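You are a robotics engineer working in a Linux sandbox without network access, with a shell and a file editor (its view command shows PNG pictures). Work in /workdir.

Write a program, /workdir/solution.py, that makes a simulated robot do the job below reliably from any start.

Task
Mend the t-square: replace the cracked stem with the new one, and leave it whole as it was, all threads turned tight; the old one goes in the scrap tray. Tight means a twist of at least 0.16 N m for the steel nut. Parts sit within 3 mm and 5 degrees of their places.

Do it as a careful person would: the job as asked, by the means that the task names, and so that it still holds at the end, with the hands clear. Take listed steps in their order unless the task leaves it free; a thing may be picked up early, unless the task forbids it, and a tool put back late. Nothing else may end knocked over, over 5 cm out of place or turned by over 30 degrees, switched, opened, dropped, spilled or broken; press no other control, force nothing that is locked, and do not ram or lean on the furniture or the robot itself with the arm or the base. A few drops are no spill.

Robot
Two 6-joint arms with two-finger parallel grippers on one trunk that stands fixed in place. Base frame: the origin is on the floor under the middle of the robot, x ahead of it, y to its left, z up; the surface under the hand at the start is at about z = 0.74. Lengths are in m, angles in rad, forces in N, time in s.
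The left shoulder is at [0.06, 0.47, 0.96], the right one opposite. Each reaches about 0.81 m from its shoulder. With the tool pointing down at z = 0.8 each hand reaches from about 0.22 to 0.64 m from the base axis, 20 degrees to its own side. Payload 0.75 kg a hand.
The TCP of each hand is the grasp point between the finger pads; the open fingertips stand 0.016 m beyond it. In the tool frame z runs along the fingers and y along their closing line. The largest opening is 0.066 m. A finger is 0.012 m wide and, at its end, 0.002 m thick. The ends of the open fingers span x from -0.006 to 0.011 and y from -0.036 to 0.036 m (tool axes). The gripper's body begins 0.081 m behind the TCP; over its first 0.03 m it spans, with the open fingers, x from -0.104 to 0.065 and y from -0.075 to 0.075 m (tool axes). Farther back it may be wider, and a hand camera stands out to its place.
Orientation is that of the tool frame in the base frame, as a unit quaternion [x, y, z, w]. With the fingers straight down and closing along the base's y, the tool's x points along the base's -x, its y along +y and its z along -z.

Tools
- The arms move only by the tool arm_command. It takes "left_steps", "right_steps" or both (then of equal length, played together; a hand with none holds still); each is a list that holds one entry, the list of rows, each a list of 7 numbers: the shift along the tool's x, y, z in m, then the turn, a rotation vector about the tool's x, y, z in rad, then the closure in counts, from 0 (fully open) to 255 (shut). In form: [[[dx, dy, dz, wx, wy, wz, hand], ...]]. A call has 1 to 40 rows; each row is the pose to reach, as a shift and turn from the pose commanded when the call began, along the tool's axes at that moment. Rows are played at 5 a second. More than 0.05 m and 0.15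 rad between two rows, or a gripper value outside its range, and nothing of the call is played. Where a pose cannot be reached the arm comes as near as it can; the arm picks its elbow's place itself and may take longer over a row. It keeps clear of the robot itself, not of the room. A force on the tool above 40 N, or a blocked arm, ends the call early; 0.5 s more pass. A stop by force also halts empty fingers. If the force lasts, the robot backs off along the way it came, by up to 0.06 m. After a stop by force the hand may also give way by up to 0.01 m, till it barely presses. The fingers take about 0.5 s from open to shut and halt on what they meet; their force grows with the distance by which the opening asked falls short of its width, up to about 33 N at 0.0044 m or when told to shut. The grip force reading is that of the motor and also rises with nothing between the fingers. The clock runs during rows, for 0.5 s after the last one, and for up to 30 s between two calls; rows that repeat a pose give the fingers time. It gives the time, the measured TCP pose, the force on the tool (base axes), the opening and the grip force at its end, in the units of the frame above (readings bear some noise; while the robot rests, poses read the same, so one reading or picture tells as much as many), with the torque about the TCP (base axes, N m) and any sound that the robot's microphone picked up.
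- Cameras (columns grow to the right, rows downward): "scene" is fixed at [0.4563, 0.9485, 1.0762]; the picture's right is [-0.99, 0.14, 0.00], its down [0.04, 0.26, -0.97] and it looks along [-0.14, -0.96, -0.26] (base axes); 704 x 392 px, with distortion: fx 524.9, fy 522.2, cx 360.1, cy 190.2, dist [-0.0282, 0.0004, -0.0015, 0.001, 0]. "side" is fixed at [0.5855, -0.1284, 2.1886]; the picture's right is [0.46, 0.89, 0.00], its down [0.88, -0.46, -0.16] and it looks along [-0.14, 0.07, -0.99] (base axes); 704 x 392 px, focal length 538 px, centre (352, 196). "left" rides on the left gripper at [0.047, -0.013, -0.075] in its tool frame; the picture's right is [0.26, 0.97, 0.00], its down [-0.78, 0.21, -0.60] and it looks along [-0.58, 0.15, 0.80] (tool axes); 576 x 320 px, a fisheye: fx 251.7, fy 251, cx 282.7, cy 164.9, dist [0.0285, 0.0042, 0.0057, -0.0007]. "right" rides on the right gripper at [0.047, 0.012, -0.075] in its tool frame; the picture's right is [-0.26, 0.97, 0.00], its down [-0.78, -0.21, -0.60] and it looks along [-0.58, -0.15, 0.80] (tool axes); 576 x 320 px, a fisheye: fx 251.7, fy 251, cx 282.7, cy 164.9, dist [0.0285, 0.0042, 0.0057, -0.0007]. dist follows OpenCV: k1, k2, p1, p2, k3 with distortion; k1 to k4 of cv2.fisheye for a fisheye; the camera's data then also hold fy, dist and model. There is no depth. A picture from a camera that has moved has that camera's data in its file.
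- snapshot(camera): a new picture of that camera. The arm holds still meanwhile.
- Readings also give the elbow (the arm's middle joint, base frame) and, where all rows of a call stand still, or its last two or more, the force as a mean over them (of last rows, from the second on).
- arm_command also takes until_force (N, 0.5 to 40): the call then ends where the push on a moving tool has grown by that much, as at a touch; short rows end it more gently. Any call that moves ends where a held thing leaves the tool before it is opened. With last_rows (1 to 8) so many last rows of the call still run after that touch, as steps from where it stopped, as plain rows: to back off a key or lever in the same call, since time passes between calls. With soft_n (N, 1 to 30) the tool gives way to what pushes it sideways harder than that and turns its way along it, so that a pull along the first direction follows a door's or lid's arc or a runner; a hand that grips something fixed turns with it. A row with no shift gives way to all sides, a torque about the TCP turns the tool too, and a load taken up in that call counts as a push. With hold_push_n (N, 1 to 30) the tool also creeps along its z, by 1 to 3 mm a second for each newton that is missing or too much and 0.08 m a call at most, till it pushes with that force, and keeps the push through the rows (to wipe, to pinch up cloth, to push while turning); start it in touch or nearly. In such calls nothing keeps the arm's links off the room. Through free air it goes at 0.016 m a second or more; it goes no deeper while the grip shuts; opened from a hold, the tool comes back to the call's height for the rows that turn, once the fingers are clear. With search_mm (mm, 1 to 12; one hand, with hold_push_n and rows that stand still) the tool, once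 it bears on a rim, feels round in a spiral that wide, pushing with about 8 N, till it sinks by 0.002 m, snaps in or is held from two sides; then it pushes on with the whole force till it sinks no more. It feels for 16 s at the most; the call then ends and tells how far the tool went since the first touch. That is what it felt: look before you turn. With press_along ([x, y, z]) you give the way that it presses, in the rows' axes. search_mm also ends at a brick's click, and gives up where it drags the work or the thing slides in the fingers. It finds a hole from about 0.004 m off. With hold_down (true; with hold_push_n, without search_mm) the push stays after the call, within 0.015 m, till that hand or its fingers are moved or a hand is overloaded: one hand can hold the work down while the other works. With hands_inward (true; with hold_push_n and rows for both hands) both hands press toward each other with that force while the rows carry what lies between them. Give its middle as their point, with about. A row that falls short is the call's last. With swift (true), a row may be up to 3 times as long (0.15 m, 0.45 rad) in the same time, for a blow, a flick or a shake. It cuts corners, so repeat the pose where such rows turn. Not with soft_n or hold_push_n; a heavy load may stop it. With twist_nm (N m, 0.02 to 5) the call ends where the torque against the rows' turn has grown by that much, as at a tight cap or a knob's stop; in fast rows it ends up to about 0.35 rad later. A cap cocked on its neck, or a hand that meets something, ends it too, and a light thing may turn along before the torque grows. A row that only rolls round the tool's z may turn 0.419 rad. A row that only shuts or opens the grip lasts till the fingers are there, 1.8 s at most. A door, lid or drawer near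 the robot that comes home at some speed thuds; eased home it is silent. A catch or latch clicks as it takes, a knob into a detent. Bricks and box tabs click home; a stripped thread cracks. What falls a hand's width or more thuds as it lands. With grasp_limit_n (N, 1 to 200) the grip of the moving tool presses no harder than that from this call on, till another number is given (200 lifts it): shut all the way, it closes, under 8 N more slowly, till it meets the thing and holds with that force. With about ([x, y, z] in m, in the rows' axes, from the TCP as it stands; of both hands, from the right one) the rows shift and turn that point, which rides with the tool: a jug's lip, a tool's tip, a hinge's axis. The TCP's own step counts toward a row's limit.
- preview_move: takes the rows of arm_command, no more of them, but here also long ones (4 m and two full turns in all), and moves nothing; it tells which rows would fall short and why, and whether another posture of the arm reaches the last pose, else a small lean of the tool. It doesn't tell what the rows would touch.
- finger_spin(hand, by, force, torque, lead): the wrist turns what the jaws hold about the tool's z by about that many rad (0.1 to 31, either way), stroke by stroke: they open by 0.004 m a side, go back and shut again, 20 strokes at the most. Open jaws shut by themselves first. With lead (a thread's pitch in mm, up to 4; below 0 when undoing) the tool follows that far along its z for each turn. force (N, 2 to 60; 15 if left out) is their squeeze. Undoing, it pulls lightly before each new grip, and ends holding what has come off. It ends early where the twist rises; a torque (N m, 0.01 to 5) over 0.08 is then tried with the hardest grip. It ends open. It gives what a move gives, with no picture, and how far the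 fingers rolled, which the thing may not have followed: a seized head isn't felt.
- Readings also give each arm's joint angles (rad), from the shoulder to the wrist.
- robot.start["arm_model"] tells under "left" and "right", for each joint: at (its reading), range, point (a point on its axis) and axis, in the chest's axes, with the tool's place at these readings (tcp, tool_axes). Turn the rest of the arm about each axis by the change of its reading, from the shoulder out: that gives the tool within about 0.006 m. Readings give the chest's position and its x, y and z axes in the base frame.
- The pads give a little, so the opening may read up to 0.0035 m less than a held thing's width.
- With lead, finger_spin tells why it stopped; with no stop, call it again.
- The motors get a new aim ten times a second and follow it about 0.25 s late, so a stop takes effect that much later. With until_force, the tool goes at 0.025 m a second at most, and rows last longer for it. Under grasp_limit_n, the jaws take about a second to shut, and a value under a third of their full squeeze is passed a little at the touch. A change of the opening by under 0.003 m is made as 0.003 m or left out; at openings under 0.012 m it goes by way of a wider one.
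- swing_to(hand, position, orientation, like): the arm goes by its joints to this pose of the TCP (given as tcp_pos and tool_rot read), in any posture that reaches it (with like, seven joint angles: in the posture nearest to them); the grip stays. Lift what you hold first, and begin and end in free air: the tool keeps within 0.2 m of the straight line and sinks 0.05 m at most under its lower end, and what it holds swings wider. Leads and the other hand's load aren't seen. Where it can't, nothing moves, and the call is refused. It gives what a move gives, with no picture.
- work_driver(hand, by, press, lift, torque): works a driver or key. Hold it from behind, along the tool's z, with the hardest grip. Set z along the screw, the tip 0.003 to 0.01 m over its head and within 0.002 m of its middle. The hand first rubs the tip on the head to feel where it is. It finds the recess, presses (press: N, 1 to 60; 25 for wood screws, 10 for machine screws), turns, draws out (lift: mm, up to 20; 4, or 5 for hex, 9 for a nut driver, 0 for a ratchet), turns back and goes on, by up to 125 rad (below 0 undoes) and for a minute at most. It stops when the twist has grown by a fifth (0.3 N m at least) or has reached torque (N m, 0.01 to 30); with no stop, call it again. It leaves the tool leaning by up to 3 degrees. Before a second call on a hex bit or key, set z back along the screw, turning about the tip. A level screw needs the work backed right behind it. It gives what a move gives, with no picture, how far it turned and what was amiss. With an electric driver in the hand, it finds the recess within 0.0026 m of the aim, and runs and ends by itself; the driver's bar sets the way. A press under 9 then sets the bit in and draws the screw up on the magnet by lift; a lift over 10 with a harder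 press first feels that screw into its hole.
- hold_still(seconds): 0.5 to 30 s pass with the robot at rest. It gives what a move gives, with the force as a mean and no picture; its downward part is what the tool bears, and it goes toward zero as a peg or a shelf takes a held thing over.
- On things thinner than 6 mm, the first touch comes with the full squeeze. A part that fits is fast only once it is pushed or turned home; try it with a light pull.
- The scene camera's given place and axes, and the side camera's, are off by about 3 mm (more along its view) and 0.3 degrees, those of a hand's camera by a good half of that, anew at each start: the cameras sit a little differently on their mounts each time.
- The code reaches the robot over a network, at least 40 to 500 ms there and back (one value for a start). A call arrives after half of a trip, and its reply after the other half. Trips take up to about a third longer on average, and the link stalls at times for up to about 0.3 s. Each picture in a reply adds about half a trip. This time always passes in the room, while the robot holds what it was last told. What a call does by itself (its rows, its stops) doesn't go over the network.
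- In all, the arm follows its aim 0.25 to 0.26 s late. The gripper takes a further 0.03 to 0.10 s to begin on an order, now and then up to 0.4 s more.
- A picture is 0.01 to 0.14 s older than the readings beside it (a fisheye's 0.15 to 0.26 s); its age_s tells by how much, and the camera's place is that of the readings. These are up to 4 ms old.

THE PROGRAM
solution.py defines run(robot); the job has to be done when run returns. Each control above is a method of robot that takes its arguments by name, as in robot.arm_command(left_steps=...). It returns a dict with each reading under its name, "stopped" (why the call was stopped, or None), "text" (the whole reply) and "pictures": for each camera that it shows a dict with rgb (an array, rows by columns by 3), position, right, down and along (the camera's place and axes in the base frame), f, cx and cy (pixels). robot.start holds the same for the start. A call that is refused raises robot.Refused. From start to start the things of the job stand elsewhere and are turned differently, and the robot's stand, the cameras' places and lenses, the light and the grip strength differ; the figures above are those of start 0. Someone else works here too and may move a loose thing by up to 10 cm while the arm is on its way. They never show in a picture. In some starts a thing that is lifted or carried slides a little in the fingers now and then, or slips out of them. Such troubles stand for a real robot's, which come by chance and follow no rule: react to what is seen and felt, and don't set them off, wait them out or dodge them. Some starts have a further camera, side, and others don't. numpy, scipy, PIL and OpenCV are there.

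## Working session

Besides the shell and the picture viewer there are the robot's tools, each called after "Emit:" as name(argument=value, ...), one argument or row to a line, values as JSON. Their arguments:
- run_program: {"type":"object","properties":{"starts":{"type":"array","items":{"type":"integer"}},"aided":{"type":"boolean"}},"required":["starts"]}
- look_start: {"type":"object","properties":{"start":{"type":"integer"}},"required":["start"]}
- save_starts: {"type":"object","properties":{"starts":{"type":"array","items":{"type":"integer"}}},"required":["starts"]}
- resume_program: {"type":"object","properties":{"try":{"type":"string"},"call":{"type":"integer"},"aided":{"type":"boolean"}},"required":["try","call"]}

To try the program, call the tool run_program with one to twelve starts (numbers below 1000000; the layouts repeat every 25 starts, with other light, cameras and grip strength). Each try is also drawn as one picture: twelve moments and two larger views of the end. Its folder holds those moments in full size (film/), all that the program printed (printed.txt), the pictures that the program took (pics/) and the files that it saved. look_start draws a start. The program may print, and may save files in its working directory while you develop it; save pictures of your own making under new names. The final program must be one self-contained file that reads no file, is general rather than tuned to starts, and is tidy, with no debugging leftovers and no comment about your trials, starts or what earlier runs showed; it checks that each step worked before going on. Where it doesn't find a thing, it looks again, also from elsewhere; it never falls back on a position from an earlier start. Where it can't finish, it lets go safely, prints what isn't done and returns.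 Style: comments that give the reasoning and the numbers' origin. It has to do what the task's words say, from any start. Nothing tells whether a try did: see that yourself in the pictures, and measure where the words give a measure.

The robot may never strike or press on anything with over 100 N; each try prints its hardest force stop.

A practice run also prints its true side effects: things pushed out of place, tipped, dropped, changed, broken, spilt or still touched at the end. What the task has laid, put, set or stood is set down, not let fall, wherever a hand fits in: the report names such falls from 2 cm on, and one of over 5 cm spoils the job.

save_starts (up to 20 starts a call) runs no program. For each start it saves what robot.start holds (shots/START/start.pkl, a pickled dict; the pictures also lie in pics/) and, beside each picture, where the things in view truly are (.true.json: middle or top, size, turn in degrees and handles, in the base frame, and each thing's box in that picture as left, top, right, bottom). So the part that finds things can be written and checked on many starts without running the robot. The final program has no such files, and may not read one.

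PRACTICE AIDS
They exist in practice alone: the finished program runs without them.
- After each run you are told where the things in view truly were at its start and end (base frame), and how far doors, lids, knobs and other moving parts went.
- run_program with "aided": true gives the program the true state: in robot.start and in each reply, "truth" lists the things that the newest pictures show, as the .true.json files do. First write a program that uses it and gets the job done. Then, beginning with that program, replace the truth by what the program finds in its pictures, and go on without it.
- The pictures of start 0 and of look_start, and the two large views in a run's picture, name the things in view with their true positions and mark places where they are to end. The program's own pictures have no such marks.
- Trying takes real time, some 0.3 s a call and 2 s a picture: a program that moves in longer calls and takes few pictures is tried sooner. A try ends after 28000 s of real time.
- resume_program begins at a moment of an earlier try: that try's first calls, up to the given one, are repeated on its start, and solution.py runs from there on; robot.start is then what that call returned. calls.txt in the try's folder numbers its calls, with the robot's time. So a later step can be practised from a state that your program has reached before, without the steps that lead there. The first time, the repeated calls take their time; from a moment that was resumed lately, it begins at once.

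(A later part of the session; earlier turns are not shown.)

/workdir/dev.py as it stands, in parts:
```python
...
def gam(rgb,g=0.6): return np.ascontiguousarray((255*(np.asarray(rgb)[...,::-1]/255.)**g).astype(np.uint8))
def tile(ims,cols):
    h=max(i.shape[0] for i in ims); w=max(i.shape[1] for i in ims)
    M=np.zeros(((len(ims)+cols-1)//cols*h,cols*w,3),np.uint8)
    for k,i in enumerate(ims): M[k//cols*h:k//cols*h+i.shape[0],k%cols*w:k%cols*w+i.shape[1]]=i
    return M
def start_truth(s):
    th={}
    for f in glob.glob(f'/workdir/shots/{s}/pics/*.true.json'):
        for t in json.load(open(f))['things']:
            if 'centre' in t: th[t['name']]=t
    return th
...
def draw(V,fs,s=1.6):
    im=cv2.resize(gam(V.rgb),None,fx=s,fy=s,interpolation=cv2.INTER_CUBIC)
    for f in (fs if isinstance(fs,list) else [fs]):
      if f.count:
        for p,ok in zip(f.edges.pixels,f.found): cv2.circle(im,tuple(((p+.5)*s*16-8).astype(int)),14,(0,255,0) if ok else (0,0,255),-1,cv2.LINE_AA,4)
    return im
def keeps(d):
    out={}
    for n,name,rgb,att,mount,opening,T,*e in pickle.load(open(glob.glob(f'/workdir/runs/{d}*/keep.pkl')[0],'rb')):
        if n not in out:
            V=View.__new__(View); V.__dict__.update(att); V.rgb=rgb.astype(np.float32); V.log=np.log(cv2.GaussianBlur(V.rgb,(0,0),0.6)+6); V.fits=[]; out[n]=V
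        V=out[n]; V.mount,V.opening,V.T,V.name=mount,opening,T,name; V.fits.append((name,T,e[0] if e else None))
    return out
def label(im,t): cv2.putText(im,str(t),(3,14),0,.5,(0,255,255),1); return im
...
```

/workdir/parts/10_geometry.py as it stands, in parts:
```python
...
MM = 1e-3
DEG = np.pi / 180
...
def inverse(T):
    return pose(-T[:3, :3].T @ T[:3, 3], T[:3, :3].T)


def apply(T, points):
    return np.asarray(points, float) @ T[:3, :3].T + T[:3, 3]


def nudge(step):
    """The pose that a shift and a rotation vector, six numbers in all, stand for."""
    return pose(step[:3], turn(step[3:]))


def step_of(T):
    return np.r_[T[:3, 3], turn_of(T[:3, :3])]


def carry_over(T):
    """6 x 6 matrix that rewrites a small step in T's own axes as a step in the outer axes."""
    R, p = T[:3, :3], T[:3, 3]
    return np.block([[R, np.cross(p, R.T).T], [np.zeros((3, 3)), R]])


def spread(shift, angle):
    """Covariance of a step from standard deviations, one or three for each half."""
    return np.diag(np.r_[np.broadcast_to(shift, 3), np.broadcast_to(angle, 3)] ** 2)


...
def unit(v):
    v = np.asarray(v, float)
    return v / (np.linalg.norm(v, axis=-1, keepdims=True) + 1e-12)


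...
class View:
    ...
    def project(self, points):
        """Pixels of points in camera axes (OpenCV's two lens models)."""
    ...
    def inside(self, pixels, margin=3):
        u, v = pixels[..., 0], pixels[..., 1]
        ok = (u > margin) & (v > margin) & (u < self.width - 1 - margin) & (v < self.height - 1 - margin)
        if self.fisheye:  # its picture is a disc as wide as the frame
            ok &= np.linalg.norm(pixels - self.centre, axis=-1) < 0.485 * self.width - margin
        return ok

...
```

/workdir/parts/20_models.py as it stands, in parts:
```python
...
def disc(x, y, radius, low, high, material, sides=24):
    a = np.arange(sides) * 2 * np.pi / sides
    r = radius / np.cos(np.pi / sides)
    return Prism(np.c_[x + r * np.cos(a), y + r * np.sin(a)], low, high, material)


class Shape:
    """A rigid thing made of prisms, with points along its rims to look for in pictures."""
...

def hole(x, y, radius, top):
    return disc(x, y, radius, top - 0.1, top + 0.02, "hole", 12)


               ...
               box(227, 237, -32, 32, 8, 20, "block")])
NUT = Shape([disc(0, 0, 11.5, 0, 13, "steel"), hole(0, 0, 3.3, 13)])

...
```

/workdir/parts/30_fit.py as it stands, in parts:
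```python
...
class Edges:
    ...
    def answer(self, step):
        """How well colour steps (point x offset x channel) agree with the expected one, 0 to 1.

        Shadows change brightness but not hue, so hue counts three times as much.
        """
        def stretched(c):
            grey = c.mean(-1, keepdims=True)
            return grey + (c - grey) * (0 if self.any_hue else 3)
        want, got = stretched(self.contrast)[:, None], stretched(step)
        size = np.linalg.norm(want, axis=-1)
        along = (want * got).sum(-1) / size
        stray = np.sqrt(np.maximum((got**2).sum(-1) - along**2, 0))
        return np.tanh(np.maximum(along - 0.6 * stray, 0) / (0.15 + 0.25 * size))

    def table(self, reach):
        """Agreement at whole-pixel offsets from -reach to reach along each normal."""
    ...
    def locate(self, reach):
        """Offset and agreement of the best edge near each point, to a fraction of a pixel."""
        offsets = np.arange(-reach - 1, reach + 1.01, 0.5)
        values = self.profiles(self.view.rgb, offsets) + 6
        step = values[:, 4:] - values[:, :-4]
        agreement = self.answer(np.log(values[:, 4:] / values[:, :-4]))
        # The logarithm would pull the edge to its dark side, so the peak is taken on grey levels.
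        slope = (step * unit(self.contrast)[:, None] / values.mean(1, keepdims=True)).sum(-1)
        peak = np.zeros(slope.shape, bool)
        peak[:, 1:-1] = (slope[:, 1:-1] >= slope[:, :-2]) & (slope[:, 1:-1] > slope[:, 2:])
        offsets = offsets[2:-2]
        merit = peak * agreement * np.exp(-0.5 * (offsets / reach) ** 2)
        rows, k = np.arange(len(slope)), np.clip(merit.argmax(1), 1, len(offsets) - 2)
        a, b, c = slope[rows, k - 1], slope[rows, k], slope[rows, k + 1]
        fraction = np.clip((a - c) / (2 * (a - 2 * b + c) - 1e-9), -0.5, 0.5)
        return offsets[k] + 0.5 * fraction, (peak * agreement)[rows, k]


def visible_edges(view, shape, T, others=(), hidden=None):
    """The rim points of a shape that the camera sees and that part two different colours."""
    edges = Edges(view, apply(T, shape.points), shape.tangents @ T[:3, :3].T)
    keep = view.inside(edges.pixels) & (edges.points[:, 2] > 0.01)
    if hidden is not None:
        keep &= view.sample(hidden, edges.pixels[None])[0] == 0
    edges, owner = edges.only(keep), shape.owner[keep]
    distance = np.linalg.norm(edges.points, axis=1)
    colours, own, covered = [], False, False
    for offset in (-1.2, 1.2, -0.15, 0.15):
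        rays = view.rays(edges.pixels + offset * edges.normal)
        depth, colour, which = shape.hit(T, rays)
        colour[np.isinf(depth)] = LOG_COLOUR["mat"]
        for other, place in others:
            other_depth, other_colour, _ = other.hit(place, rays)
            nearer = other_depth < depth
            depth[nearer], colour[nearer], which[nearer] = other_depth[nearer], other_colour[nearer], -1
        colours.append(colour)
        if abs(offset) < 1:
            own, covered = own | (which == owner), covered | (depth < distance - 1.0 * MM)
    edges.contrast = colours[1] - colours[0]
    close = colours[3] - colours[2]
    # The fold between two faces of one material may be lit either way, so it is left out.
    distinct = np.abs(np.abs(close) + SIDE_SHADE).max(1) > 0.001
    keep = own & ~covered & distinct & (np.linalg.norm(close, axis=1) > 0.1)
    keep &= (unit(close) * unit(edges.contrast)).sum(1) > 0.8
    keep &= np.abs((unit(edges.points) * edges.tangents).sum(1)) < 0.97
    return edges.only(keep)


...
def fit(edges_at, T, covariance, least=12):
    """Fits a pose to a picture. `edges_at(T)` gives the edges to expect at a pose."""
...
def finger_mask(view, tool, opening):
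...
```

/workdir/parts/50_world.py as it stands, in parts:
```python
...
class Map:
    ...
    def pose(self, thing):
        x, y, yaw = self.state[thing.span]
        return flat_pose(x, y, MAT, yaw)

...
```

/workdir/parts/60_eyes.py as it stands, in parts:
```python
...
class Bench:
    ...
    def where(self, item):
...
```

```bash
cd /workdir && cat parts/70_job.py
```

```text
# ---------------------------------------------------------------- the job

def stem_grip(along, lean, facing):
    """The tool across the stem's shank, `along` mm from its holes, leaning toward the tail."""
    # Where the finger crosses the stem's middle, 4.5 mm of it are still below: 2 past the underside.
    return (pose((along * MM, 0, STEM_HEIGHT / 2), turn((0, lean, 0)) @ downward(facing))
            @ pose((-3 * MM, 0, 5.5 * MM - TIP)))


class Job(Bench):
    CLEAR = 0.09  # with the TCP this high over the mat, the fingertips pass over everything
    STROKE = 5.8  # the last joint's range is 6.1 rad
    TURNS = 6  # a nut rises 6 mm on its 1 mm thread before it is free

    # ---- getting about

    def travel(self, arm, T):
        """To a pose by way of the clear height."""
        now, level = arm.tool, max(MAT + self.CLEAR, T[2, 3])
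        if np.linalg.norm(now[:2, 3] - T[:2, 3]) < 0.008 and abs(wrap(heading(now) - heading(T))) < 0.2:
            return arm.go(T, speed=0.06)
        ways = [raised(now, level - now[2, 3])] if now[2, 3] < level - 0.005 else []
        return arm.go(*ways, raised(T, level - T[2, 3]), T)

    def check(self, arm, thing):
        """Takes a picture and makes sure of a thing's place by it."""
        view = self.snap(arm)
        if not self.look(view, thing):
            raise GiveUp(f"the {thing.name} is not where it was")
        return view

    # ---- taking and setting down

    def take(self, arm, part, grip):
        """Shuts the fingers on a part; `grip()` gives the tool's pose for that."""
        for _ in range(3):
            self.travel(arm, raised(grip(), 0.035))
            arm.jaws(part.width + 0.015)
            part.sure = False
            view = self.check(arm, part.holder) if part.holder else self.snap(arm)
            if not self.see(view, part, leeway((3, 3, 0.5), (0.3, 0.3, 2))):
                raise GiveUp(f"the {part.name} is not where it was")
            arm.go(grip(), speed=0.04)
            arm.settle(grip())
            rep(arm, "at " + part.name, self.where(part))  # DEV
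            arm.jaws(0)
            if self.holds(arm, part):
                self.hand_to(part, arm)
                return
            arm.jaws(part.width + 0.015)
        raise GiveUp(f"the fingers did not get hold of the {part.name}")

    @staticmethod
    def holds(arm, part):
        # The pads give, so the opening reads up to 3.5 mm less than the width.
        return -3.5 * MM < arm.opening - part.width < 1.5 * MM

    def see_held(self, view, part, slip=1.0):
        """Where a held part is in the fingers: it can slide and swivel between the pads."""
        pads = inverse(part.place)
        A = carry_over(pads @ pose(UP * 0.012))
        free = spread(np.array([1.5, 0.5, 1.5]) * slip * MM, np.array([1, 3, 0.7]) * slip * DEG)
        if not self.see(view, part, A @ free @ A.T):
            raise GiveUp(f"the {part.name} is lost")

    def height_at(self, points):
        """How high over the mat things stand at these places."""
        eye = np.r_[points.mean(0), MAT + 100]
        rays = unit(np.c_[points, np.full(len(points), MAT)] - eye)
        depth = np.min([item.shape.hit(pose(-eye) @ self.where(item), rays)[0]
                        for item in self.things + self.parts if not isinstance(getattr(item, "holder", None), Arm)], 0)
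        return np.where(np.isinf(depth), 0, 100 + depth * rays[:, 2])

    def free_place(self, arm, part):
        """The nearest pose at which the held part can lie flat with room for the fingers."""
        jig = self.where(self.jig)
        # Jig, tray and board all stand on the table, and so does whatever lies between them.
        corners = np.vstack([apply(self.where(thing), thing.shape.points) for thing in self.things])
        table = cv2.convexHull(corners[:, :2].astype(np.float32))
        rim = part.shape.points[::4] * [1, 1, 0]
        around = np.array([(np.cos(a), np.sin(a), 0) for a in np.arange(8) * np.pi / 4])
        spots = [flat_pose(x, y, 0, yaw) for x in np.arange(-0.2, 0.25, 0.01) for y in np.arange(-0.25, 0.25, 0.0125)
                 for yaw in ((0, np.pi / 2, -np.pi / 2) if part is self.strip else (0,))]
        for spot in sorted(spots, key=lambda T: np.linalg.norm(T[:3, 3] - part.home[:3, 3]) + 0.002 * abs(yaw_of(T))):
            T = jig @ spot
            base = self.height_at(apply(T, (rim[:, None] + 0.006 * around).reshape(-1, 3))[:, :2])
            if np.ptp(base) > MM or base[0] > PLATE_TOP + MM:
                continue
            room = apply(T, np.vstack([(rim[:, None] + r * around).reshape(-1, 3) for r in (0.014, 0.024)]))[:, :2]
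            if (self.height_at(room) > base[0] + MM).any():
                continue
            if base[0] < MM and min(cv2.pointPolygonTest(table, tuple(map(float, p)), True) for p in room) < 0:
                continue
            T = raised(T, base[0])
            if part is not self.strip:
                T = self.level(part, T[:3, 3])
            if arm.reaches(T @ inverse(part.place), 0.012):
                return T
        raise GiveUp(f"there is no free place for the {part.name}")

    def level(self, part, position):
        """A level pose at a position, turned as the part is now."""
        return flat_pose(*position, yaw_of(self.where(part)))

    def set_aside(self, arm, part):
        T = self.free_place(arm, part)
        holder = self.jig if T[2, 3] > MAT + MM else None
        spot = inverse(self.where(holder)) @ T
        at = lambda gap: raised(self.where(holder) @ spot, gap) @ inverse(part.place)
        arm.go(at(self.where(part)[2, 3] - T[2, 3]), at(0.012))
        view = self.check(arm, self.jig)
        self.see_held(view, part)
        arm.go(at(-1.0 * MM), speed=0.02)
        for _ in range(3):
            if self.where(part)[2, 3] < T[2, 3] + 1.0 * MM:
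                break
            arm.go(at(-1.5 * MM), speed=0.02, free=False)
        rep(arm, "set down", T)  # DEV
        arm.jaws(part.width + 0.012)
        self.hand_to(part, holder)
        part.place = flat_pose(*part.place[:2, 3], spot[2, 3], yaw_of(part.place))
        arm.go(raised(arm.tool, 0.035), speed=0.08)
        part.sure = self.see(self.check(arm, self.jig), part, leeway((2, 2, 0.1), (0.1, 0.1, 2)))

    def draw_off(self, arm, part):
        """Lifts the held part straight up until it is clear of the studs."""
        rise = MAT + STUD_TOP + 9 * MM - self.where(part)[2, 3]
        arm.go(raised(arm.tool, rise), speed=0.03)
        self.see_held(self.check(arm, self.jig), part)

    def put_on(self, arm, part, seat):
        """Threads the held part's holes over the studs and lowers it to a height."""
        def at(height):
            T = self.where(self.jig) @ pose(np.r_[part.home[:2, 3], height])
            return (self.level(part, T[:3, 3]) if part in self.nuts else T) @ inverse(part.place)

        def sunk():
            self.see_held(self.check(arm, self.jig), part)
            S = inverse(self.where(self.jig) @ pose(np.r_[part.home[:2, 3], STUD_TOP])) @ self.where(part); note("   over studs", S[:3, 3] * 1e3, turn_of(S[:3, :3]) / DEG, arm.reply["left_force"])  # DEV
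            return MAT + STUD_TOP - self.where(part)[2, 3]

        now = self.where(part)[2, 3] - MAT
        arm.go(*[raised(arm.tool, STUD_TOP + 0.012 - now)] * int(now < STUD_TOP + 0.009), at(STUD_TOP + 0.012))
        for _ in range(6):
            sunk()
            arm.go(at(STUD_TOP + 4.5 * MM), speed=0.03)
            arm.settle(at(STUD_TOP + 4.5 * MM), height=2.2 * MM, point=part.place[:3, 3])
            sunk()
            arm.feel_down(at(STUD_TOP), part.place[:3, 3], 4 * MM)
            depth = sunk()
            if depth < 2 * MM:
                arm.feel_down(at(STUD_TOP - depth), part.place[:3, 3], 3.5 * MM, stir=1.6 * MM)
                depth = sunk()
            if depth > 2 * MM:
                break
            arm.go(raised(arm.tool, 0.01), speed=0.04)
        else:
            raise GiveUp(f"the {part.name} did not go over the studs")
        for _ in range(6):
            height = self.where(part)[2, 3] - MAT
            if height < seat + 1.0 * MM:
                break
            arm.go(at(max(seat - 1.0 * MM, height - 8 * MM)), speed=0.025, free=False)
            rep(arm, "lowering", self.where(self.jig))  # DEV
        sunk()
        arm.jaws(part.width + 0.012)
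        part.holder, part.place, part.sure = self.jig, pose(np.r_[part.home[:2, 3], seat]), False

    # ---- the nuts

    def over_nut(self, arm, nut, facing=None):
        """The tool upright on a nut's axis, the fingertips 3.5 mm over its underside."""
        T = self.where(nut)
        return pose(T[:3, 3] + UP * (TIP + 3.5 * MM), downward(heading(arm.tool) if facing is None else facing))

    def go_to_nut(self, arm, nut, start):
        grip = lambda: self.over_nut(arm, nut)
        self.travel(arm, raised(grip(), 0.025))
        arm.jaws(NUT_WIDTH + 0.012)
        arm.wind(start)
        self.check(arm, self.jig)
        arm.go(grip(), speed=0.04)

    def grip_nut(self, arm, nut):
        arm.settle(self.over_nut(arm, nut), height=2 * MM)
        arm.jaws(0)
        if not self.holds(arm, nut):
            raise GiveUp(f"the fingers did not get hold of the {nut.name}")

    def regrip_nut(self, arm, nut, start):
        arm.jaws(NUT_WIDTH + 0.012)
        arm.wind(start)
        self.map.loosen(self.jig, 0.7 * MM, 0.3 * DEG)
        self.check(arm, self.jig)
        self.grip_nut(arm, nut)

    def unscrew(self, nut):
        arm = self.left
        self.go_to_nut(arm, nut, self.STROKE / 2)
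        nut.sure = False
        self.grip_nut(arm, nut)
        for stroke in range(7):
            if stroke:
                self.regrip_nut(arm, nut, self.STROKE / 2)
            arm.roll(-self.STROKE)
            nut.place = raised(nut.home, min(self.TURNS, (stroke + 1) * self.STROKE / (2 * np.pi)) * MM)
        self.hand_to(nut, arm)
        self.draw_off(arm, nut)
        arm.wind(0)
        self.set_aside(arm, nut)

    def screw_on(self, nut):
        arm = self.left
        self.take(arm, nut, lambda: self.over_nut(arm, nut))
        self.put_on(arm, nut, NUT_SEAT + self.TURNS * MM)
        for stroke in range(9):
            self.regrip_nut(arm, nut, -self.STROKE / 2)
            ok = arm.roll(self.STROKE, rate=0.4 if stroke < 5 else 0.2, twist_nm=0.1)
            rep(arm, "stroke", self.where(self.jig)); note(tr("steel nut"))  # DEV
            nut.place = raised(nut.home, max(0, self.TURNS - (stroke + 1) * self.STROKE / (2 * np.pi)) * MM)
            if not ok:
                break
        if arm.rolled > 1.5:
            self.regrip_nut(arm, nut, -self.STROKE / 2)
        for k in range(14):
            arm.roll(0.06)
            rep(arm, "tighten"); note(tr("steel nut", "setting jig"))  # DEV
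        arm.jaws(NUT_WIDTH + 0.012)
        arm.go(raised(arm.tool, 0.03))
        nut.place, nut.sure = nut.home, True

    # ---- strip and stems

    def strip_grip(self, arm):
        """Across the strip's middle, the fingertips 2.5 mm over its underside."""
        ways = [self.where(self.strip) @ pose(UP * (TIP + 2.5 * MM), downward(s * np.pi / 2)) for s in (1, -1)]
        return min(ways, key=lambda T: abs(wrap(heading(T) - arm.bearing(T))))

    def remove_strip(self):
        self.take(self.left, self.strip, lambda: self.strip_grip(self.left))
        self.draw_off(self.left, self.strip)
        self.set_aside(self.left, self.strip)

    def fit_strip(self):
        arm, strip = self.left, self.strip
        self.take(arm, strip, lambda: self.strip_grip(arm))
        self.put_on(arm, strip, STRIP_SEAT)
        arm.go(raised(arm.tool, 0.035), speed=0.08)
        self.see(self.check(arm, self.jig), strip, leeway((0.5, 0.5, 3), (3, 1, 0.5)))
        strip.place, strip.sure = strip.home, True

    def head_grip(self):
        """The left hand's hold near a stem's holes, leaning as far as it must to reach the seat."""
        for lean in (8, 13, 18, 23):
            grip = stem_grip(49, -lean * DEG, 0)
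            if self.left.reaches(self.where(self.jig) @ self.old.home @ grip, 0.012):
                break
        return grip

    def scrap_old_stem(self):
        arm, stem = self.left, self.old
        grip = self.head_grip()
        self.take(arm, stem, lambda: self.where(stem) @ grip)
        self.draw_off(arm, stem)
        way = 0 if np.cos(yaw_of(self.where(self.tray))) > 0 else np.pi
        at = lambda height: (self.where(self.tray) @ flat_pose(0, 0, height, way) @ pose((-0.134, 0, 0))
                             @ inverse(stem.place))
        arm.go(at(0.062), at(0.042))
        self.see_held(self.check(arm, self.tray), stem)
        arm.go(at(0.016), speed=0.05)
        self.see_held(self.check(arm, self.tray), stem)
        arm.go(at(0.006), speed=0.02)
        rep(arm, "in tray"); note(tr("cracked stem"))  # DEV
        arm.jaws(STEM_WIDTH + 0.01)
        self.hand_to(stem, self.tray)
        stem.place = flat_pose(*stem.place[:2, 3], 4 * MM, yaw_of(stem.place))
        arm.go(raised(arm.tool, 0.07))
        self.see(self.check(arm, self.tray), stem, leeway((3, 3, 0.5), (0.3, 0.3, 2)))

    def fetch_new_stem(self):
        left, right, stem = self.left, self.right, self.new
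        tail, head = stem_grip(252, 20 * DEG, np.pi), self.head_grip()
        meeting = flat_pose(0.42, 0.15, MAT + 0.07, -np.pi / 2)
        self.travel(left, pose((0, 0.08, 0.08)) @ meeting @ head)
        left.jaws(OPENING)
        self.take(right, stem, lambda: self.where(stem) @ tail)
        right.go(raised(right.tool, 0.05), speed=0.06)
        self.see_held(self.snap(right), stem)
        right.go(self.level(stem, np.r_[self.where(stem)[:2, 3], meeting[2, 3]]) @ inverse(stem.place),
                 meeting @ inverse(stem.place))
        self.see_held(self.snap(right), stem)
        for height, shift, angle in ((0.05, 8, 3), (0.02, 2, 1), (0, 1, 1)):
            T = raised(self.where(stem) @ head, height)
            left.go(T, speed=0.08 if height else 0.04)
            if not height:
                left.settle(T)
            if not self.see(self.snap(left), stem, leeway(shift, angle, (0.08, 0, 0))):
                raise GiveUp("the left hand does not see the new stem")
        left.jaws(0)
        if not self.holds(left, stem):
            raise GiveUp("the left hand did not get hold of the new stem")
        self.hand_to(stem, left)
        right.jaws(OPENING)
        right.go(raised(right.tool, 0.04), pose((0.35, -0.3, MAT + 0.2), right.tool[:3, :3]))

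    def fit_new_stem(self):
        arm, stem = self.left, self.new
        self.put_on(arm, stem, STEM_SEAT)
        arm.go(raised(arm.tool, 0.045), speed=0.08)
        self.see(self.check(arm, self.jig), stem, leeway((0.5, 0.5, 3), (2, 1, 0.5)))
        stem.place, stem.sure = stem.home, True
```

```bash
cd /workdir && cat harness.py aided.py build.sh res.py dev.py show.py; ls runs; tail -60 runs/012_start1/printed.txt | cut -c1-220
```

```text
# ======== development harness (not part of the final program)
import pickle,io,base64,zlib
LOG=[]
class Spy:
    def __init__(s,robot,n=0): s.r=robot; s.start=robot.start; s.Refused=robot.Refused; s.n=n; s.last=robot.start; s.seen=robot.start.get('truth',[])
    def __getattr__(s,name):
        def call(**kw):
            r=getattr(s.r,name)(**kw); s.n+=1; s.last=r
            if r.get('truth'): s.seen=r['truth']
            LOG.append((s.n,name,kw,r)); return r
        return call
SPY=None
def tr(*names):
    return [(t['name'][:9],t['centre'],t['yaw'],t['tilt']) for t in SPY.seen if t['name'] in names and 'centre' in t]
def extra(r):
    return [l for l in r['text'].split('\n') if not any(l.startswith(k) for k in ('left_','right_','chest','time','left joints','right joints'))]
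def note(*a): print(f'[{SPY.n}]',*a)
def rep(arm,tag,frame=None):
    r=arm.reply; T=arm.tool if frame is None else inverse(frame)@arm.tool
    note(f'{tag} t={r["time"]} tcp',np.round(T[:3,3]*1e3,1),'tilt',np.round(T[:2,2]/DEG,1),'j6 %.2f'%arm.q[5],'w',arm.opening,'F',r.get(arm.side+'_mean force',r[arm.side+'_force']),'Mz',r[arm.side+'_ft_torque'][2],'g',r[arm.side+'_grasp_force'],r['stopped'] or '',extra(r) or '')
class P(pickle.Pickler):
    def persistent_id(s,o):
        if o is SPY: return 'SPY'
        if isinstance(o,type) and globals().get(o.__name__) is o and o.__module__==P.__module__: return o.__name__
        if isinstance(o,Shape):
            for k,v in globals().items():
                if v is o: return k
class U(pickle.Unpickler):
    def persistent_load(s,k): return globals()[k]
def checkpoint(job,name):
    b=io.BytesIO(); P(b,protocol=2).dump((SPY.n,job)); open(f'cp_{name}.pkl','wb').write(b.getvalue()); note('checkpoint',name)
KEEP=[]
def keep(V,name,f):
    KEEP.append((SPY.n,name,V.rgb.astype(np.uint8) if not KEEP or KEEP[-1][0]!=SPY.n else KEEP[-1][2],{k:v for k,v in V.__dict__.items() if k not in('rgb','log','arm','hidden')},V.arm.mount,V.arm.opening,f.T,(f.edges.pixels,f.found) if f.count else None))
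RESUME=None
def run(robot):
    global SPY
    np.set_printoptions(precision=2,suppress=True,linewidth=200)
    SPY=Spy(robot)
    try:
        if RESUME:
            SPY.n,job=U(io.BytesIO(zlib.decompress(base64.b64decode(RESUME)))).load()
        else: job=Job(SPY)
        main(job)
    finally: pickle.dump([(n,a,k,{x:y for x,y in r.items() if x!='pictures'}) for n,a,k,r in LOG],open('log.pkl','wb')); pickle.dump(KEEP,open('keep.pkl','wb'))
def survey(s):
    th={t['name']:t for t in SPY.start['truth'] if 'centre' in t}
    L,R,W=s.left,s.right,s.map
    c=th['clamp strip']; W.put(s.jig,flat_pose(*c['centre'][:2],MAT,c['yaw']*DEG),5*MM,1*DEG)
    c=th['scrap tray']; W.put(s.tray,flat_pose(*c['centre'][:2],MAT,c['yaw']*DEG),5*MM,1*DEG)
    c=th['new stem']; W.put(s.board,flat_pose(*c['centre'][:2],MAT,c['yaw']*DEG)@pose((-.134,0,0)),5*MM,1*DEG)
    R.go(s.where(s.board)@pose((.2,0,.2),downward(np.pi))); R.measure_play(); s.check(R,s.board)
    L.go(s.where(s.jig)@pose((.03,-.04,.2),downward(0.5))); L.measure_play(); v=s.check(L,s.jig); s.look(v,s.tray)
def main(s):
    steps=[('survey',lambda:survey(s)),('nut0',lambda:s.unscrew(s.nuts[0])),('nut1',lambda:s.unscrew(s.nuts[1])),('strip',s.remove_strip),('scrap',s.scrap_old_stem),
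       ('fetch',s.fetch_new_stem),('stem',s.fit_new_stem),('strip2',s.fit_strip),('on0',lambda:s.screw_on(s.nuts[0])),('on1',lambda:s.screw_on(s.nuts[1]))]
    for k,(name,f) in enumerate(steps):
        if k<getattr(s,'step',0): continue
        f(); s.step=k+1; checkpoint(s,name)
#!/bin/bash
cd /workdir; cat parts/*.py "$@" > solution.py; python3 -c "import ast;ast.parse(open('solution.py').read())"
import sys,base64,zlib,pickletools,re
d,name=sys.argv[1:3]
b=open(f'/workdir/runs/{d}/cp_{name}.pkl','rb').read()
open('/workdir/solution.py','a').write('\nRESUME=%r\n'%base64.b64encode(zlib.compress(b)).decode())
print([l for l in open(f'/workdir/runs/{d}/printed.txt') if l.strip().endswith('checkpoint '+name)])
import glob,pickle,json,sys,time
def load_parts(upto='99'):
    g=globals()
    for f in sorted(glob.glob('/workdir/parts/*.py')):
        if f.split('/')[-1][:2]<=upto: exec(compile(open(f).read(),f,'exec'),g)
load_parts()
np.set_printoptions(precision=2,suppress=True,linewidth=200)
def tool_of(r,side): return pose(r[side+'_tcp_pos'],Rotation.from_quat(r[side+'_tool_rot']).as_matrix())
def gam(rgb,g=0.6): return np.ascontiguousarray((255*(np.asarray(rgb)[...,::-1]/255.)**g).astype(np.uint8))
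def tile(ims,cols):
    h=max(i.shape[0] for i in ims); w=max(i.shape[1] for i in ims)
    M=np.zeros(((len(ims)+cols-1)//cols*h,cols*w,3),np.uint8)
    for k,i in enumerate(ims): M[k//cols*h:k//cols*h+i.shape[0],k%cols*w:k%cols*w+i.shape[1]]=i
    return M
def start_truth(s):
    th={}
    for f in glob.glob(f'/workdir/shots/{s}/pics/*.true.json'):
        for t in json.load(open(f))['things']:
            if 'centre' in t: th[t['name']]=t
    return th
def rectify(V,T,z,x0,x1,y0,y1,s=5,g=0.5,grid=10):
    X,Y=np.meshgrid(np.arange(x0,x1,1/s),np.arange(y1,y0,-1/s))
    P=np.stack([X,Y,np.full_like(X,z)],-1)*MM
    im=gam(V.sample(V.rgb,V.project(apply(T,P))),g)
    for x in range(int(np.ceil(x0/grid))*grid,x1,grid):
        for y in range(int(np.ceil(y0/grid))*grid,y1,grid):
            cv2.circle(im,(int((x-x0)*s),int((y1-y)*s)),1,(255,255,0),-1)
        if x%20==0: cv2.putText(im,str(x),(int((x-x0)*s)-8,12),0,.4,(255,0,255))
    for y in range(int(np.ceil(y0/grid))*grid,y1,grid):
        if y%20==0: cv2.putText(im,str(y),(0,int((y1-y)*s)+4),0,.4,(255,0,255))
    return im
def draw(V,fs,s=1.6):
    im=cv2.resize(gam(V.rgb),None,fx=s,fy=s,interpolation=cv2.INTER_CUBIC)
    for f in (fs if isinstance(fs,list) else [fs]):
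      if f.count:
        for p,ok in zip(f.edges.pixels,f.found): cv2.circle(im,tuple(((p+.5)*s*16-8).astype(int)),14,(0,255,0) if ok else (0,0,255),-1,cv2.LINE_AA,4)
    return im
def keeps(d):
    out={}
    for n,name,rgb,att,mount,opening,T,*e in pickle.load(open(glob.glob(f'/workdir/runs/{d}*/keep.pkl')[0],'rb')):
        if n not in out:
            V=View.__new__(View); V.__dict__.update(att); V.rgb=rgb.astype(np.float32); V.log=np.log(cv2.GaussianBlur(V.rgb,(0,0),0.6)+6); V.fits=[]; out[n]=V
        V=out[n]; V.mount,V.opening,V.T,V.name=mount,opening,T,name; V.fits.append((name,T,e[0] if e else None))
    return out
def label(im,t): cv2.putText(im,str(t),(3,14),0,.5,(0,255,255),1); return im
def shown(V,s=1.0,g=.7):
    im=cv2.resize(gam(V.rgb,g),None,fx=s,fy=s,interpolation=cv2.INTER_CUBIC)
    for k,(name,T,e) in enumerate(V.fits):
        if e is not None:
            for p,ok in zip(*e): cv2.circle(im,tuple(((p+.5)*s*16-8).astype(int)),12,[(0,255,0),(255,255,0),(255,128,0)][k%3] if ok else (0,0,255),-1,cv2.LINE_AA,4)
    return im
def note(*a): pass
def keep(*a): pass
from dev import *
K=keeps(sys.argv[1]); s=float(sys.argv[2]); ns=[int(x) for x in sys.argv[3:]]
ns=[min(K,key=lambda k:abs(k-n)) for n in ns]
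cv2.imwrite('v/a.png',tile([label(shown(K[n],s),n) for n in ns],3 if s<=1 else 2))
003_start5
004_start1
005_start1
006_start1
007_start1
008_start1
009_start1
010_start1
011_start1
012_start1
[8] mount 0.7586206896551724 [ 47.03  14.09 -74.98]
[8] look spare stem board 0.80 299 [-2.69 -0.35 -1.47] [1.24 3.73 0.49] err [ 1.11 -1.44 -1.47] [-3.87 -0.7   0.47]
[16] mount 0.9310344827586207 [ 48.12 -11.82 -76.22]
[16] look setting jig 0.86 486 [-5.38 -2.64  2.26] [-2.19 -0.99  1.14] err [-3.56  1.85  2.26] [-2.1   1.18  1.1 ]
[16] look scrap tray 0.67 30 [ 0.36 -6.82 -0.04] [-0.01  0.    0.06] err [-1.98 -0.26  2.22] [-2.11  1.18  1.06]
[16] checkpoint survey
[20] look setting jig 0.73 211 [ 0.02  1.79 -0.29] [-0.53  0.49  1.01] err [-0.36  0.61  1.94] [-1.97  1.86  2.11]
[28] look setting jig 0.76 142 [-0.56  0.1   0.04] [-0.09 -0.07 -0.21] err [-0.48  0.92  1.97] [-2.07  1.9   2.05]
[38] look setting jig 0.75 167 [ 0.14 -0.02  0.03] [0.01 0.13 0.02] err [-0.42  0.86  2.  ] [-1.96  1.95  2.05]
[47] look setting jig 0.76 153 [-0.2  -0.07 -0.23] [ 0.13  0.05 -0.18] err [-0.46  0.87  1.78] [-1.85  1.87  2.02]
[57] look setting jig 0.75 166 [0.07 0.03 0.06] [0.04 0.09 0.02] err [-0.44  0.86  1.84] [-1.75  1.88  2.02]
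[67] look setting jig 0.74 154 [-0.03 -0.17  0.06] [ 0.1   0.02 -0.06] err [-0.48  0.83  1.91] [-1.69  1.81  2.01]
[76] look setting jig 0.73 158 [-0.01 -0.31  0.01] [0.12 0.04 0.09] err [-0.56  0.79  1.92] [-1.59  1.72  2.03]
[83] look setting jig 0.66 94 [ 0.14 -0.35 -0.21] [-0.03 -0.18 -0.15] err [-0.79  0.47  1.71] [-1.76  1.66  1.86]
[83] see first nut 0.52 12 [-0.46 -0.52  0.04] [-0.31  0.3   0.  ]
[86] look setting jig 0.78 158 [-0.98 -0.84  0.97] [ 0.4  -0.04 -0.34] err [-1.98  0.54  2.68] [-1.52  1.34  1.56]
[86] see first nut 0.60 15 [ 0.48  0.63 -0.68] [ 0.05 -0.14  0.  ]
[87] set down t=134.0 tcp [ 0.8 -1.6 18.6] tilt [0.7 0.5] j6 0.19 w 0.0217 F [-2.2, 2.6, 2.4] Mz -0.01 g 26.4  
[90] look setting jig 0.78 185 [ 0.29  0.16 -0.27] [ 0.06 -0.03 -0.03] err [-1.65  0.4   2.42] [-1.5   1.28  1.54]
[90] see first nut 0.41 14 [ 0.52  0.22 -0.  ] [0. 0. 0.]
[90] checkpoint nut0
[94] look setting jig 0.72 354 [1.77 1.05 0.01] [-0.29 -0.3   0.17] err [ 0.   -0.76  2.43] [-1.9   1.4   1.78]
[106] look setting jig 0.69 266 [-0.24  0.1   0.36] [0.14 0.07 0.07] err [ 0.   -0.64  2.79] [-1.77  1.31  1.79]
[117] look setting jig 0.68 256 [ 0.23 -0.21  0.21] [ 0.11  0.02 -0.05] err [-0.04 -0.71  3.  ] [-1.7   1.22  1.77]
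[125] look setting jig 0.68 273 [-0.08 -0.3  -0.08] [ 0.07 -0.01 -0.21] err [-0.12 -0.72  2.92] [-1.68  1.15  1.75]
[132] look setting jig 0.71 279 [ 0.08 -0.15  0.15] [ 0.08 -0.03 -0.05] err [-0.14 -0.74  3.07] [-1.67  1.06  1.74]
[138] look setting jig 0.70 276 [ 0.17  0.72 -0.  ] [ 0.07 -0.03  0.17] err [-0.04 -0.72  3.07] [-1.66  0.98  1.76]
[145] look setting jig 0.71 279 [-0.01  0.02  0.1 ] [ 0.06 -0.05 -0.31] err [-0.05 -0.7   3.17] [-1.68  0.91  1.72]
[152] look setting jig 0.65 154 [-0.19  1.31 -0.35] [-0.02 -0.23 -0.1 ] err [1.   0.07 2.82] [-1.89  0.82  1.67]
[152] see second nut 0.52 13 [-0.46 -0.45  0.17] [-1.09  1.    0.  ]
[155] look setting jig 0.67 162 [-0.57 -1.42 -0.16] [-0.58  0.22 -0.38] err [-0.45 -0.24  2.66] [-2.01  1.43  1.34]
[155] see second nut 0.38 10 [ 0.41  0.37 -0.1 ] [ 0.09 -0.06  0.  ]
Traceback (most recent call last):
  File "solution.py", line 1299, in run
    main(job)
    ~~~~^^^^^
  File "solution.py", line 1314, in main
    f(); s.step=k+1; checkpoint(s,name)
    ~^^
  File "solution.py", line 1310, in <lambda>
    steps=[('survey',lambda:survey(s)),('nut0',lambda:s.unscrew(s.nuts[0])),('nut1',lambda:s.unscrew(s.nuts[1])),('strip',s.remove_strip),('scrap',s.scrap_old_stem),
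                                                                                           ~~~~~~~~~^^^^^^^^^^^
  File "solution.py", line 1152, in unscrew
    self.set_aside(arm, nut)
    ~~~~~~~~~~~~~~^^^^^^^^^^
  File "solution.py", line 1054, in set_aside
    self.see_held(view, part)
    ~~~~~~~~~~~~~^^^^^^^^^^^^
  File "solution.py", line 1006, in see_held
    raise GiveUp(f"the {part.name} is lost")
<run_path>.GiveUp: the second nut is lost
```

```bash
cd /workdir && python3 show.py 012 1.5 83 90 152 155
```

```text
(no output)
```

View /workdir/v/a.png

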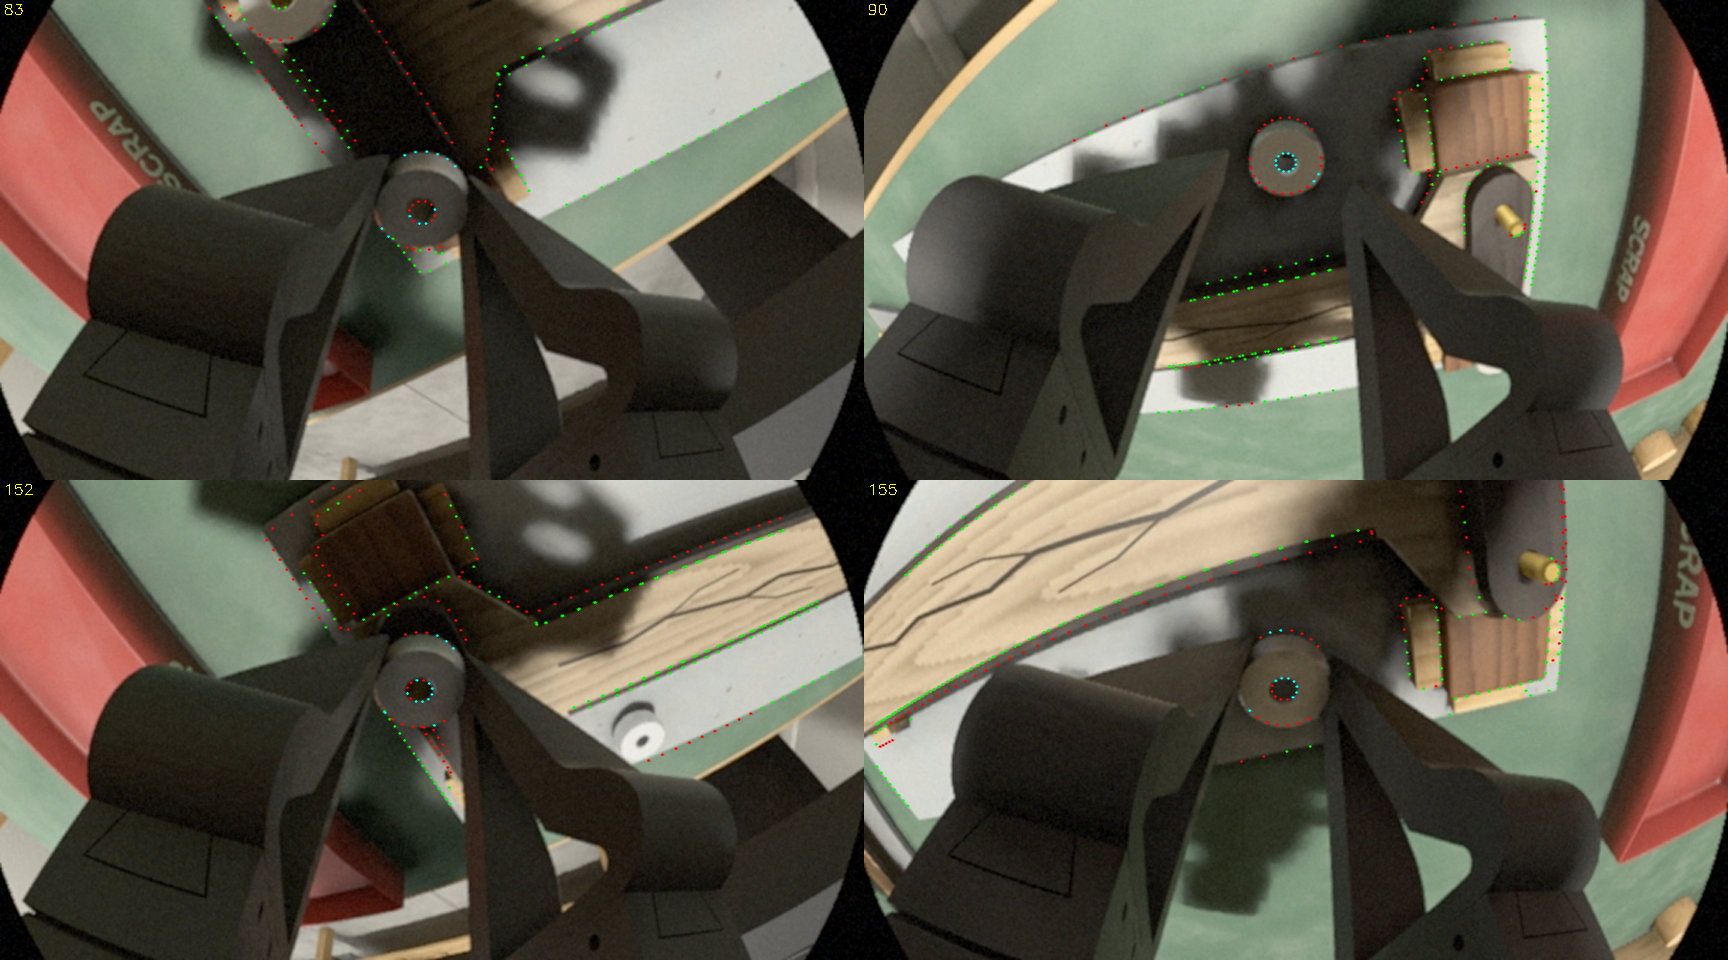

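```bash
cd /workdir && python3 - <<'E'
import re
p='parts/30_fit.py'; s=open(p).read()
s=s.replace('''        Shadows change brightness but not hue, so hue counts three times as much.
        """''','''        Shadows change brightness but not hue, so hue counts three times as much. Where no
        step is given, any will do that stands out of the grain.
        """''')
s=s.replace('''        size = np.linalg.norm(want, axis=-1)
        along = (want * got).sum(-1) / size
        stray = np.sqrt(np.maximum((got**2).sum(-1) - along**2, 0))
        return np.tanh(np.maximum(along - 0.6 * stray, 0) / (0.15 + 0.25 * size))
''','''        size = np.linalg.norm(want, axis=-1)
        along = (want * got).sum(-1) / (size + 1e-9)
        stray = np.sqrt(np.maximum((got**2).sum(-1) - along**2, 0))
        strength = np.where(size > 0, along - 0.6 * stray, np.linalg.norm(step, axis=-1) - 0.06)
        return np.tanh(np.maximum(strength, 0) / (0.15 + 0.25 * size))
''')
s=s.replace('''        slope = (step * unit(self.contrast)[:, None] / values.mean(1, keepdims=True)).sum(-1)
''','''        step = step / values.mean(1, keepdims=True)
        slope = np.where(self.contrast.any(1)[:, None], (step * unit(self.contrast)[:, None]).sum(-1),
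                         np.linalg.norm(step, axis=-1))
''')
s=s.replace('''    keep = own & ~covered & distinct & (np.linalg.norm(close, axis=1) > 0.1)
    keep &= (unit(close) * unit(edges.contrast)).sum(1) > 0.8
    keep &= np.abs((unit(edges.points) * edges.tangents).sum(1)) < 0.97
''','''    distinct &= (np.linalg.norm(close, axis=1) > 0.1) & ((unit(close) * unit(edges.contrast)).sum(1) > 0.8)
    # Bare steel mirrors its surroundings, so it may be lighter or darker than they are.
    shiny = np.array([prism.material == "steel" for prism in shape.prisms])[owner]
    edges.contrast[shiny] = 0
    keep = own & ~covered & (distinct | shiny)
    keep &= np.abs((unit(edges.points) * edges.tangents).sum(1)) < 0.97
''')
open(p,'w').write(s)
p='parts/20_models.py'; s=open(p).read()
s=s.replace('''def hole(x, y, radius, top):
    return disc(x, y, radius, top - 0.1, top + 0.02, "hole", 12)''','''def hole(x, y, radius, top, sides=12):
    return disc(x, y, radius, top - 0.1, top + 0.02, "hole", sides)''')
s=s.replace('''NUT = Shape([disc(0, 0, 11.5, 0, 13, "steel"), hole(0, 0, 3.3, 13)])''','''NUT = Shape([disc(0, 0, 11.5, 0, 13, "steel", 36), hole(0, 0, 3.3, 13, 20)])''')
open(p,'w').write(s)
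E
cat > t_nut.py <<'E'
from dev import *
ims=[]
for d in ('012',):
  K=keeps(d)
  for n,V in K.items():
    for name,T,e in V.fits:
        if 'nut' not in name: continue
        hid=finger_mask(V,V.mount,V.opening)
        A=carry_over(T); C=A@spread(np.array([1.5,1.5,1.5])*MM,np.array([2,2,1])*DEG)@A.T
        res=[]
        rng=np.random.default_rng(1)
        for k in range(5):
            T0=T@nudge(np.r_[rng.normal(0,1.2*MM,3),0,0,0]*(k>0))
            f=fit(lambda T:visible_edges(V,NUT,T,(),hid),T0,C); res.append((f.support,f.count,*(step_of(inverse(T)@f.T)[:3]*1e3)))
            if k==0: 
                c=V.project(T[:3,3]).astype(int); im=draw(V,f,4); ims.append(im[max(0,c[1]*4-160):c[1]*4+240,c[0]*4-200:c[0]*4+200])
        print(n,name); print(np.array(res))
        wrong=[]
        for k in range(12):
            T0=T@pose(np.r_[unit(rng.normal(0,1,2))*rng.uniform(.03,.06),0]); A=carry_over(T0); C=A@spread(np.array([1.5,1.5,1.5])*MM,np.array([2,2,1])*DEG)@A.T
            f=fit(lambda T:visible_edges(V,NUT,T,(),hid),T0,C); wrong.append(f.support)
        print('wrong',np.array(wrong))
cv2.imwrite('v/a.png',tile(ims,3))
E
python3 t_nut.py
```

```text
83 first nut
[[ 0.65 32.   -0.13  0.3  -0.63]
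 [ 0.64 32.   -0.16  0.6  -0.29]
 [ 0.67 33.   -0.11  0.53 -0.34]
 [ 0.67 33.   -0.02  0.48 -0.27]
 [ 0.69 34.   -0.35 -0.03 -1.14]]
wrong [0.28 0.   0.38 0.33 0.   0.39 0.29 0.02 0.39 0.   0.02 0.  ]
86 first nut
[[ 0.72 36.   -0.55 -0.75 -0.43]
 [ 0.69 34.   -0.6  -0.17  0.05]
 [ 0.67 33.   -0.51 -0.23  0.09]
 [ 0.7  35.   -0.41 -0.44  0.02]
 [ 0.78 39.   -0.72 -0.96 -0.83]]
wrong [0.35 0.   0.   0.57 0.   0.   0.   0.28 0.44 0.   0.11 0.12]
90 first nut
[[ 0.74 50.   -0.3  -0.14  0.84]
 [ 0.72 49.   -0.34  0.18  1.17]
 [ 0.72 49.   -0.26  0.11  1.18]
 [ 0.71 48.   -0.14  0.06  1.35]
 [ 0.72 49.   -0.58 -0.48  0.09]]
wrong [0.37 0.5  0.   0.39 0.   0.06 0.   0.35 0.21 0.   0.13 0.17]
152 second nut
[[ 0.8  39.   -0.31 -0.12 -0.16]
 [ 0.76 37.   -0.36  0.34  0.25]
 [ 0.75 36.   -0.31  0.26  0.23]
 [ 0.77 37.   -0.22  0.24  0.31]
 [ 0.78 38.   -0.41 -0.64 -0.81]]
wrong [0.36 0.   0.31 0.43 0.   0.35 0.36 0.3  0.22 0.   0.05 0.  ]
155 second nut
[[ 0.7  35.   -0.72 -0.51  0.18]
 [ 0.63 31.   -0.73 -0.15  0.48]
 [ 0.65 31.   -0.55 -0.05  0.7 ]
 [ 0.65 32.   -0.37  0.01  0.91]
 [ 0.71 35.   -0.78 -1.09 -0.61]]
wrong [0.39 0.   0.17 0.31 0.   0.14 0.04 0.26 0.26 0.   0.09 0.14]
```

View /workdir/v/a.png

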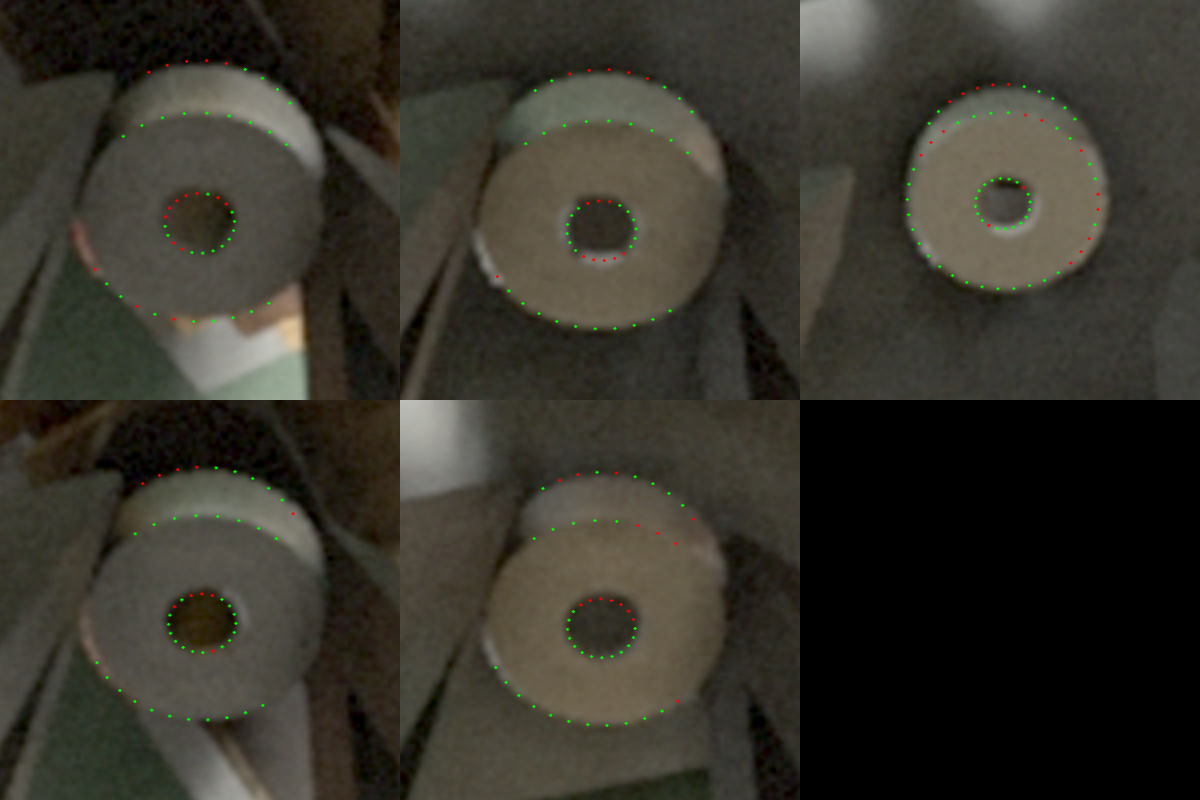

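```bash
cd /workdir && python3 - <<'E'
from dev import *
print(start_truth(1).get('steel nut'))
K=keeps('012'); ims=[]
for n,V in K.items():
    T=[f[1] for f in V.fits if f[0]=='setting jig']
    if not T: continue
    T=T[0]
    for y,z,ok in ((32,41,n<107),(-32,41,n<21)):
        if not ok: continue
        N=T@pose((0,y*MM,z*MM)); c=V.project(apply(N,[0,0,.0065]))
        if not V.inside(c,25): continue
        d=np.linalg.norm(N[:3,3]); s=8*d/0.1
        M=np.array([[s,0,200-c[0]*s],[0,s,200-c[1]*s]])*[[.6],[.6]]+[[0,0,80],[0,0,80]]
        im=cv2.warpAffine(gam(V.rgb,.7),M,(400,400),flags=cv2.INTER_CUBIC)
        a=np.arange(0,360,10)*DEG
        for r,h,col in ((11.5,13,(0,255,0)),(11.5,0,(255,255,0)),(3.3,13,(0,0,255))):
            for p in V.project(apply(N,np.c_[r*np.cos(a),r*np.sin(a),a*0+h]*MM)):
                cv2.circle(im,tuple(((M@np.r_[p,1])*16).astype(int)),14,col,-1,cv2.LINE_AA,4)
        ims.append(label(im,f'{n} y{y} d{d*1e3:.0f}'))
cv2.imwrite('v/a.png',tile(ims[:12],4))
E
```

```text
{'name': 'steel nut', 'centre': [0.44, 0.204, 0.787], 'size': [0.023, 0.023, 0.013], 'yaw': -98.0, 'tilt': 0, 'foot_top_z': [0.781, 0.794], 'box': [174, 25, 199, 48]}
```

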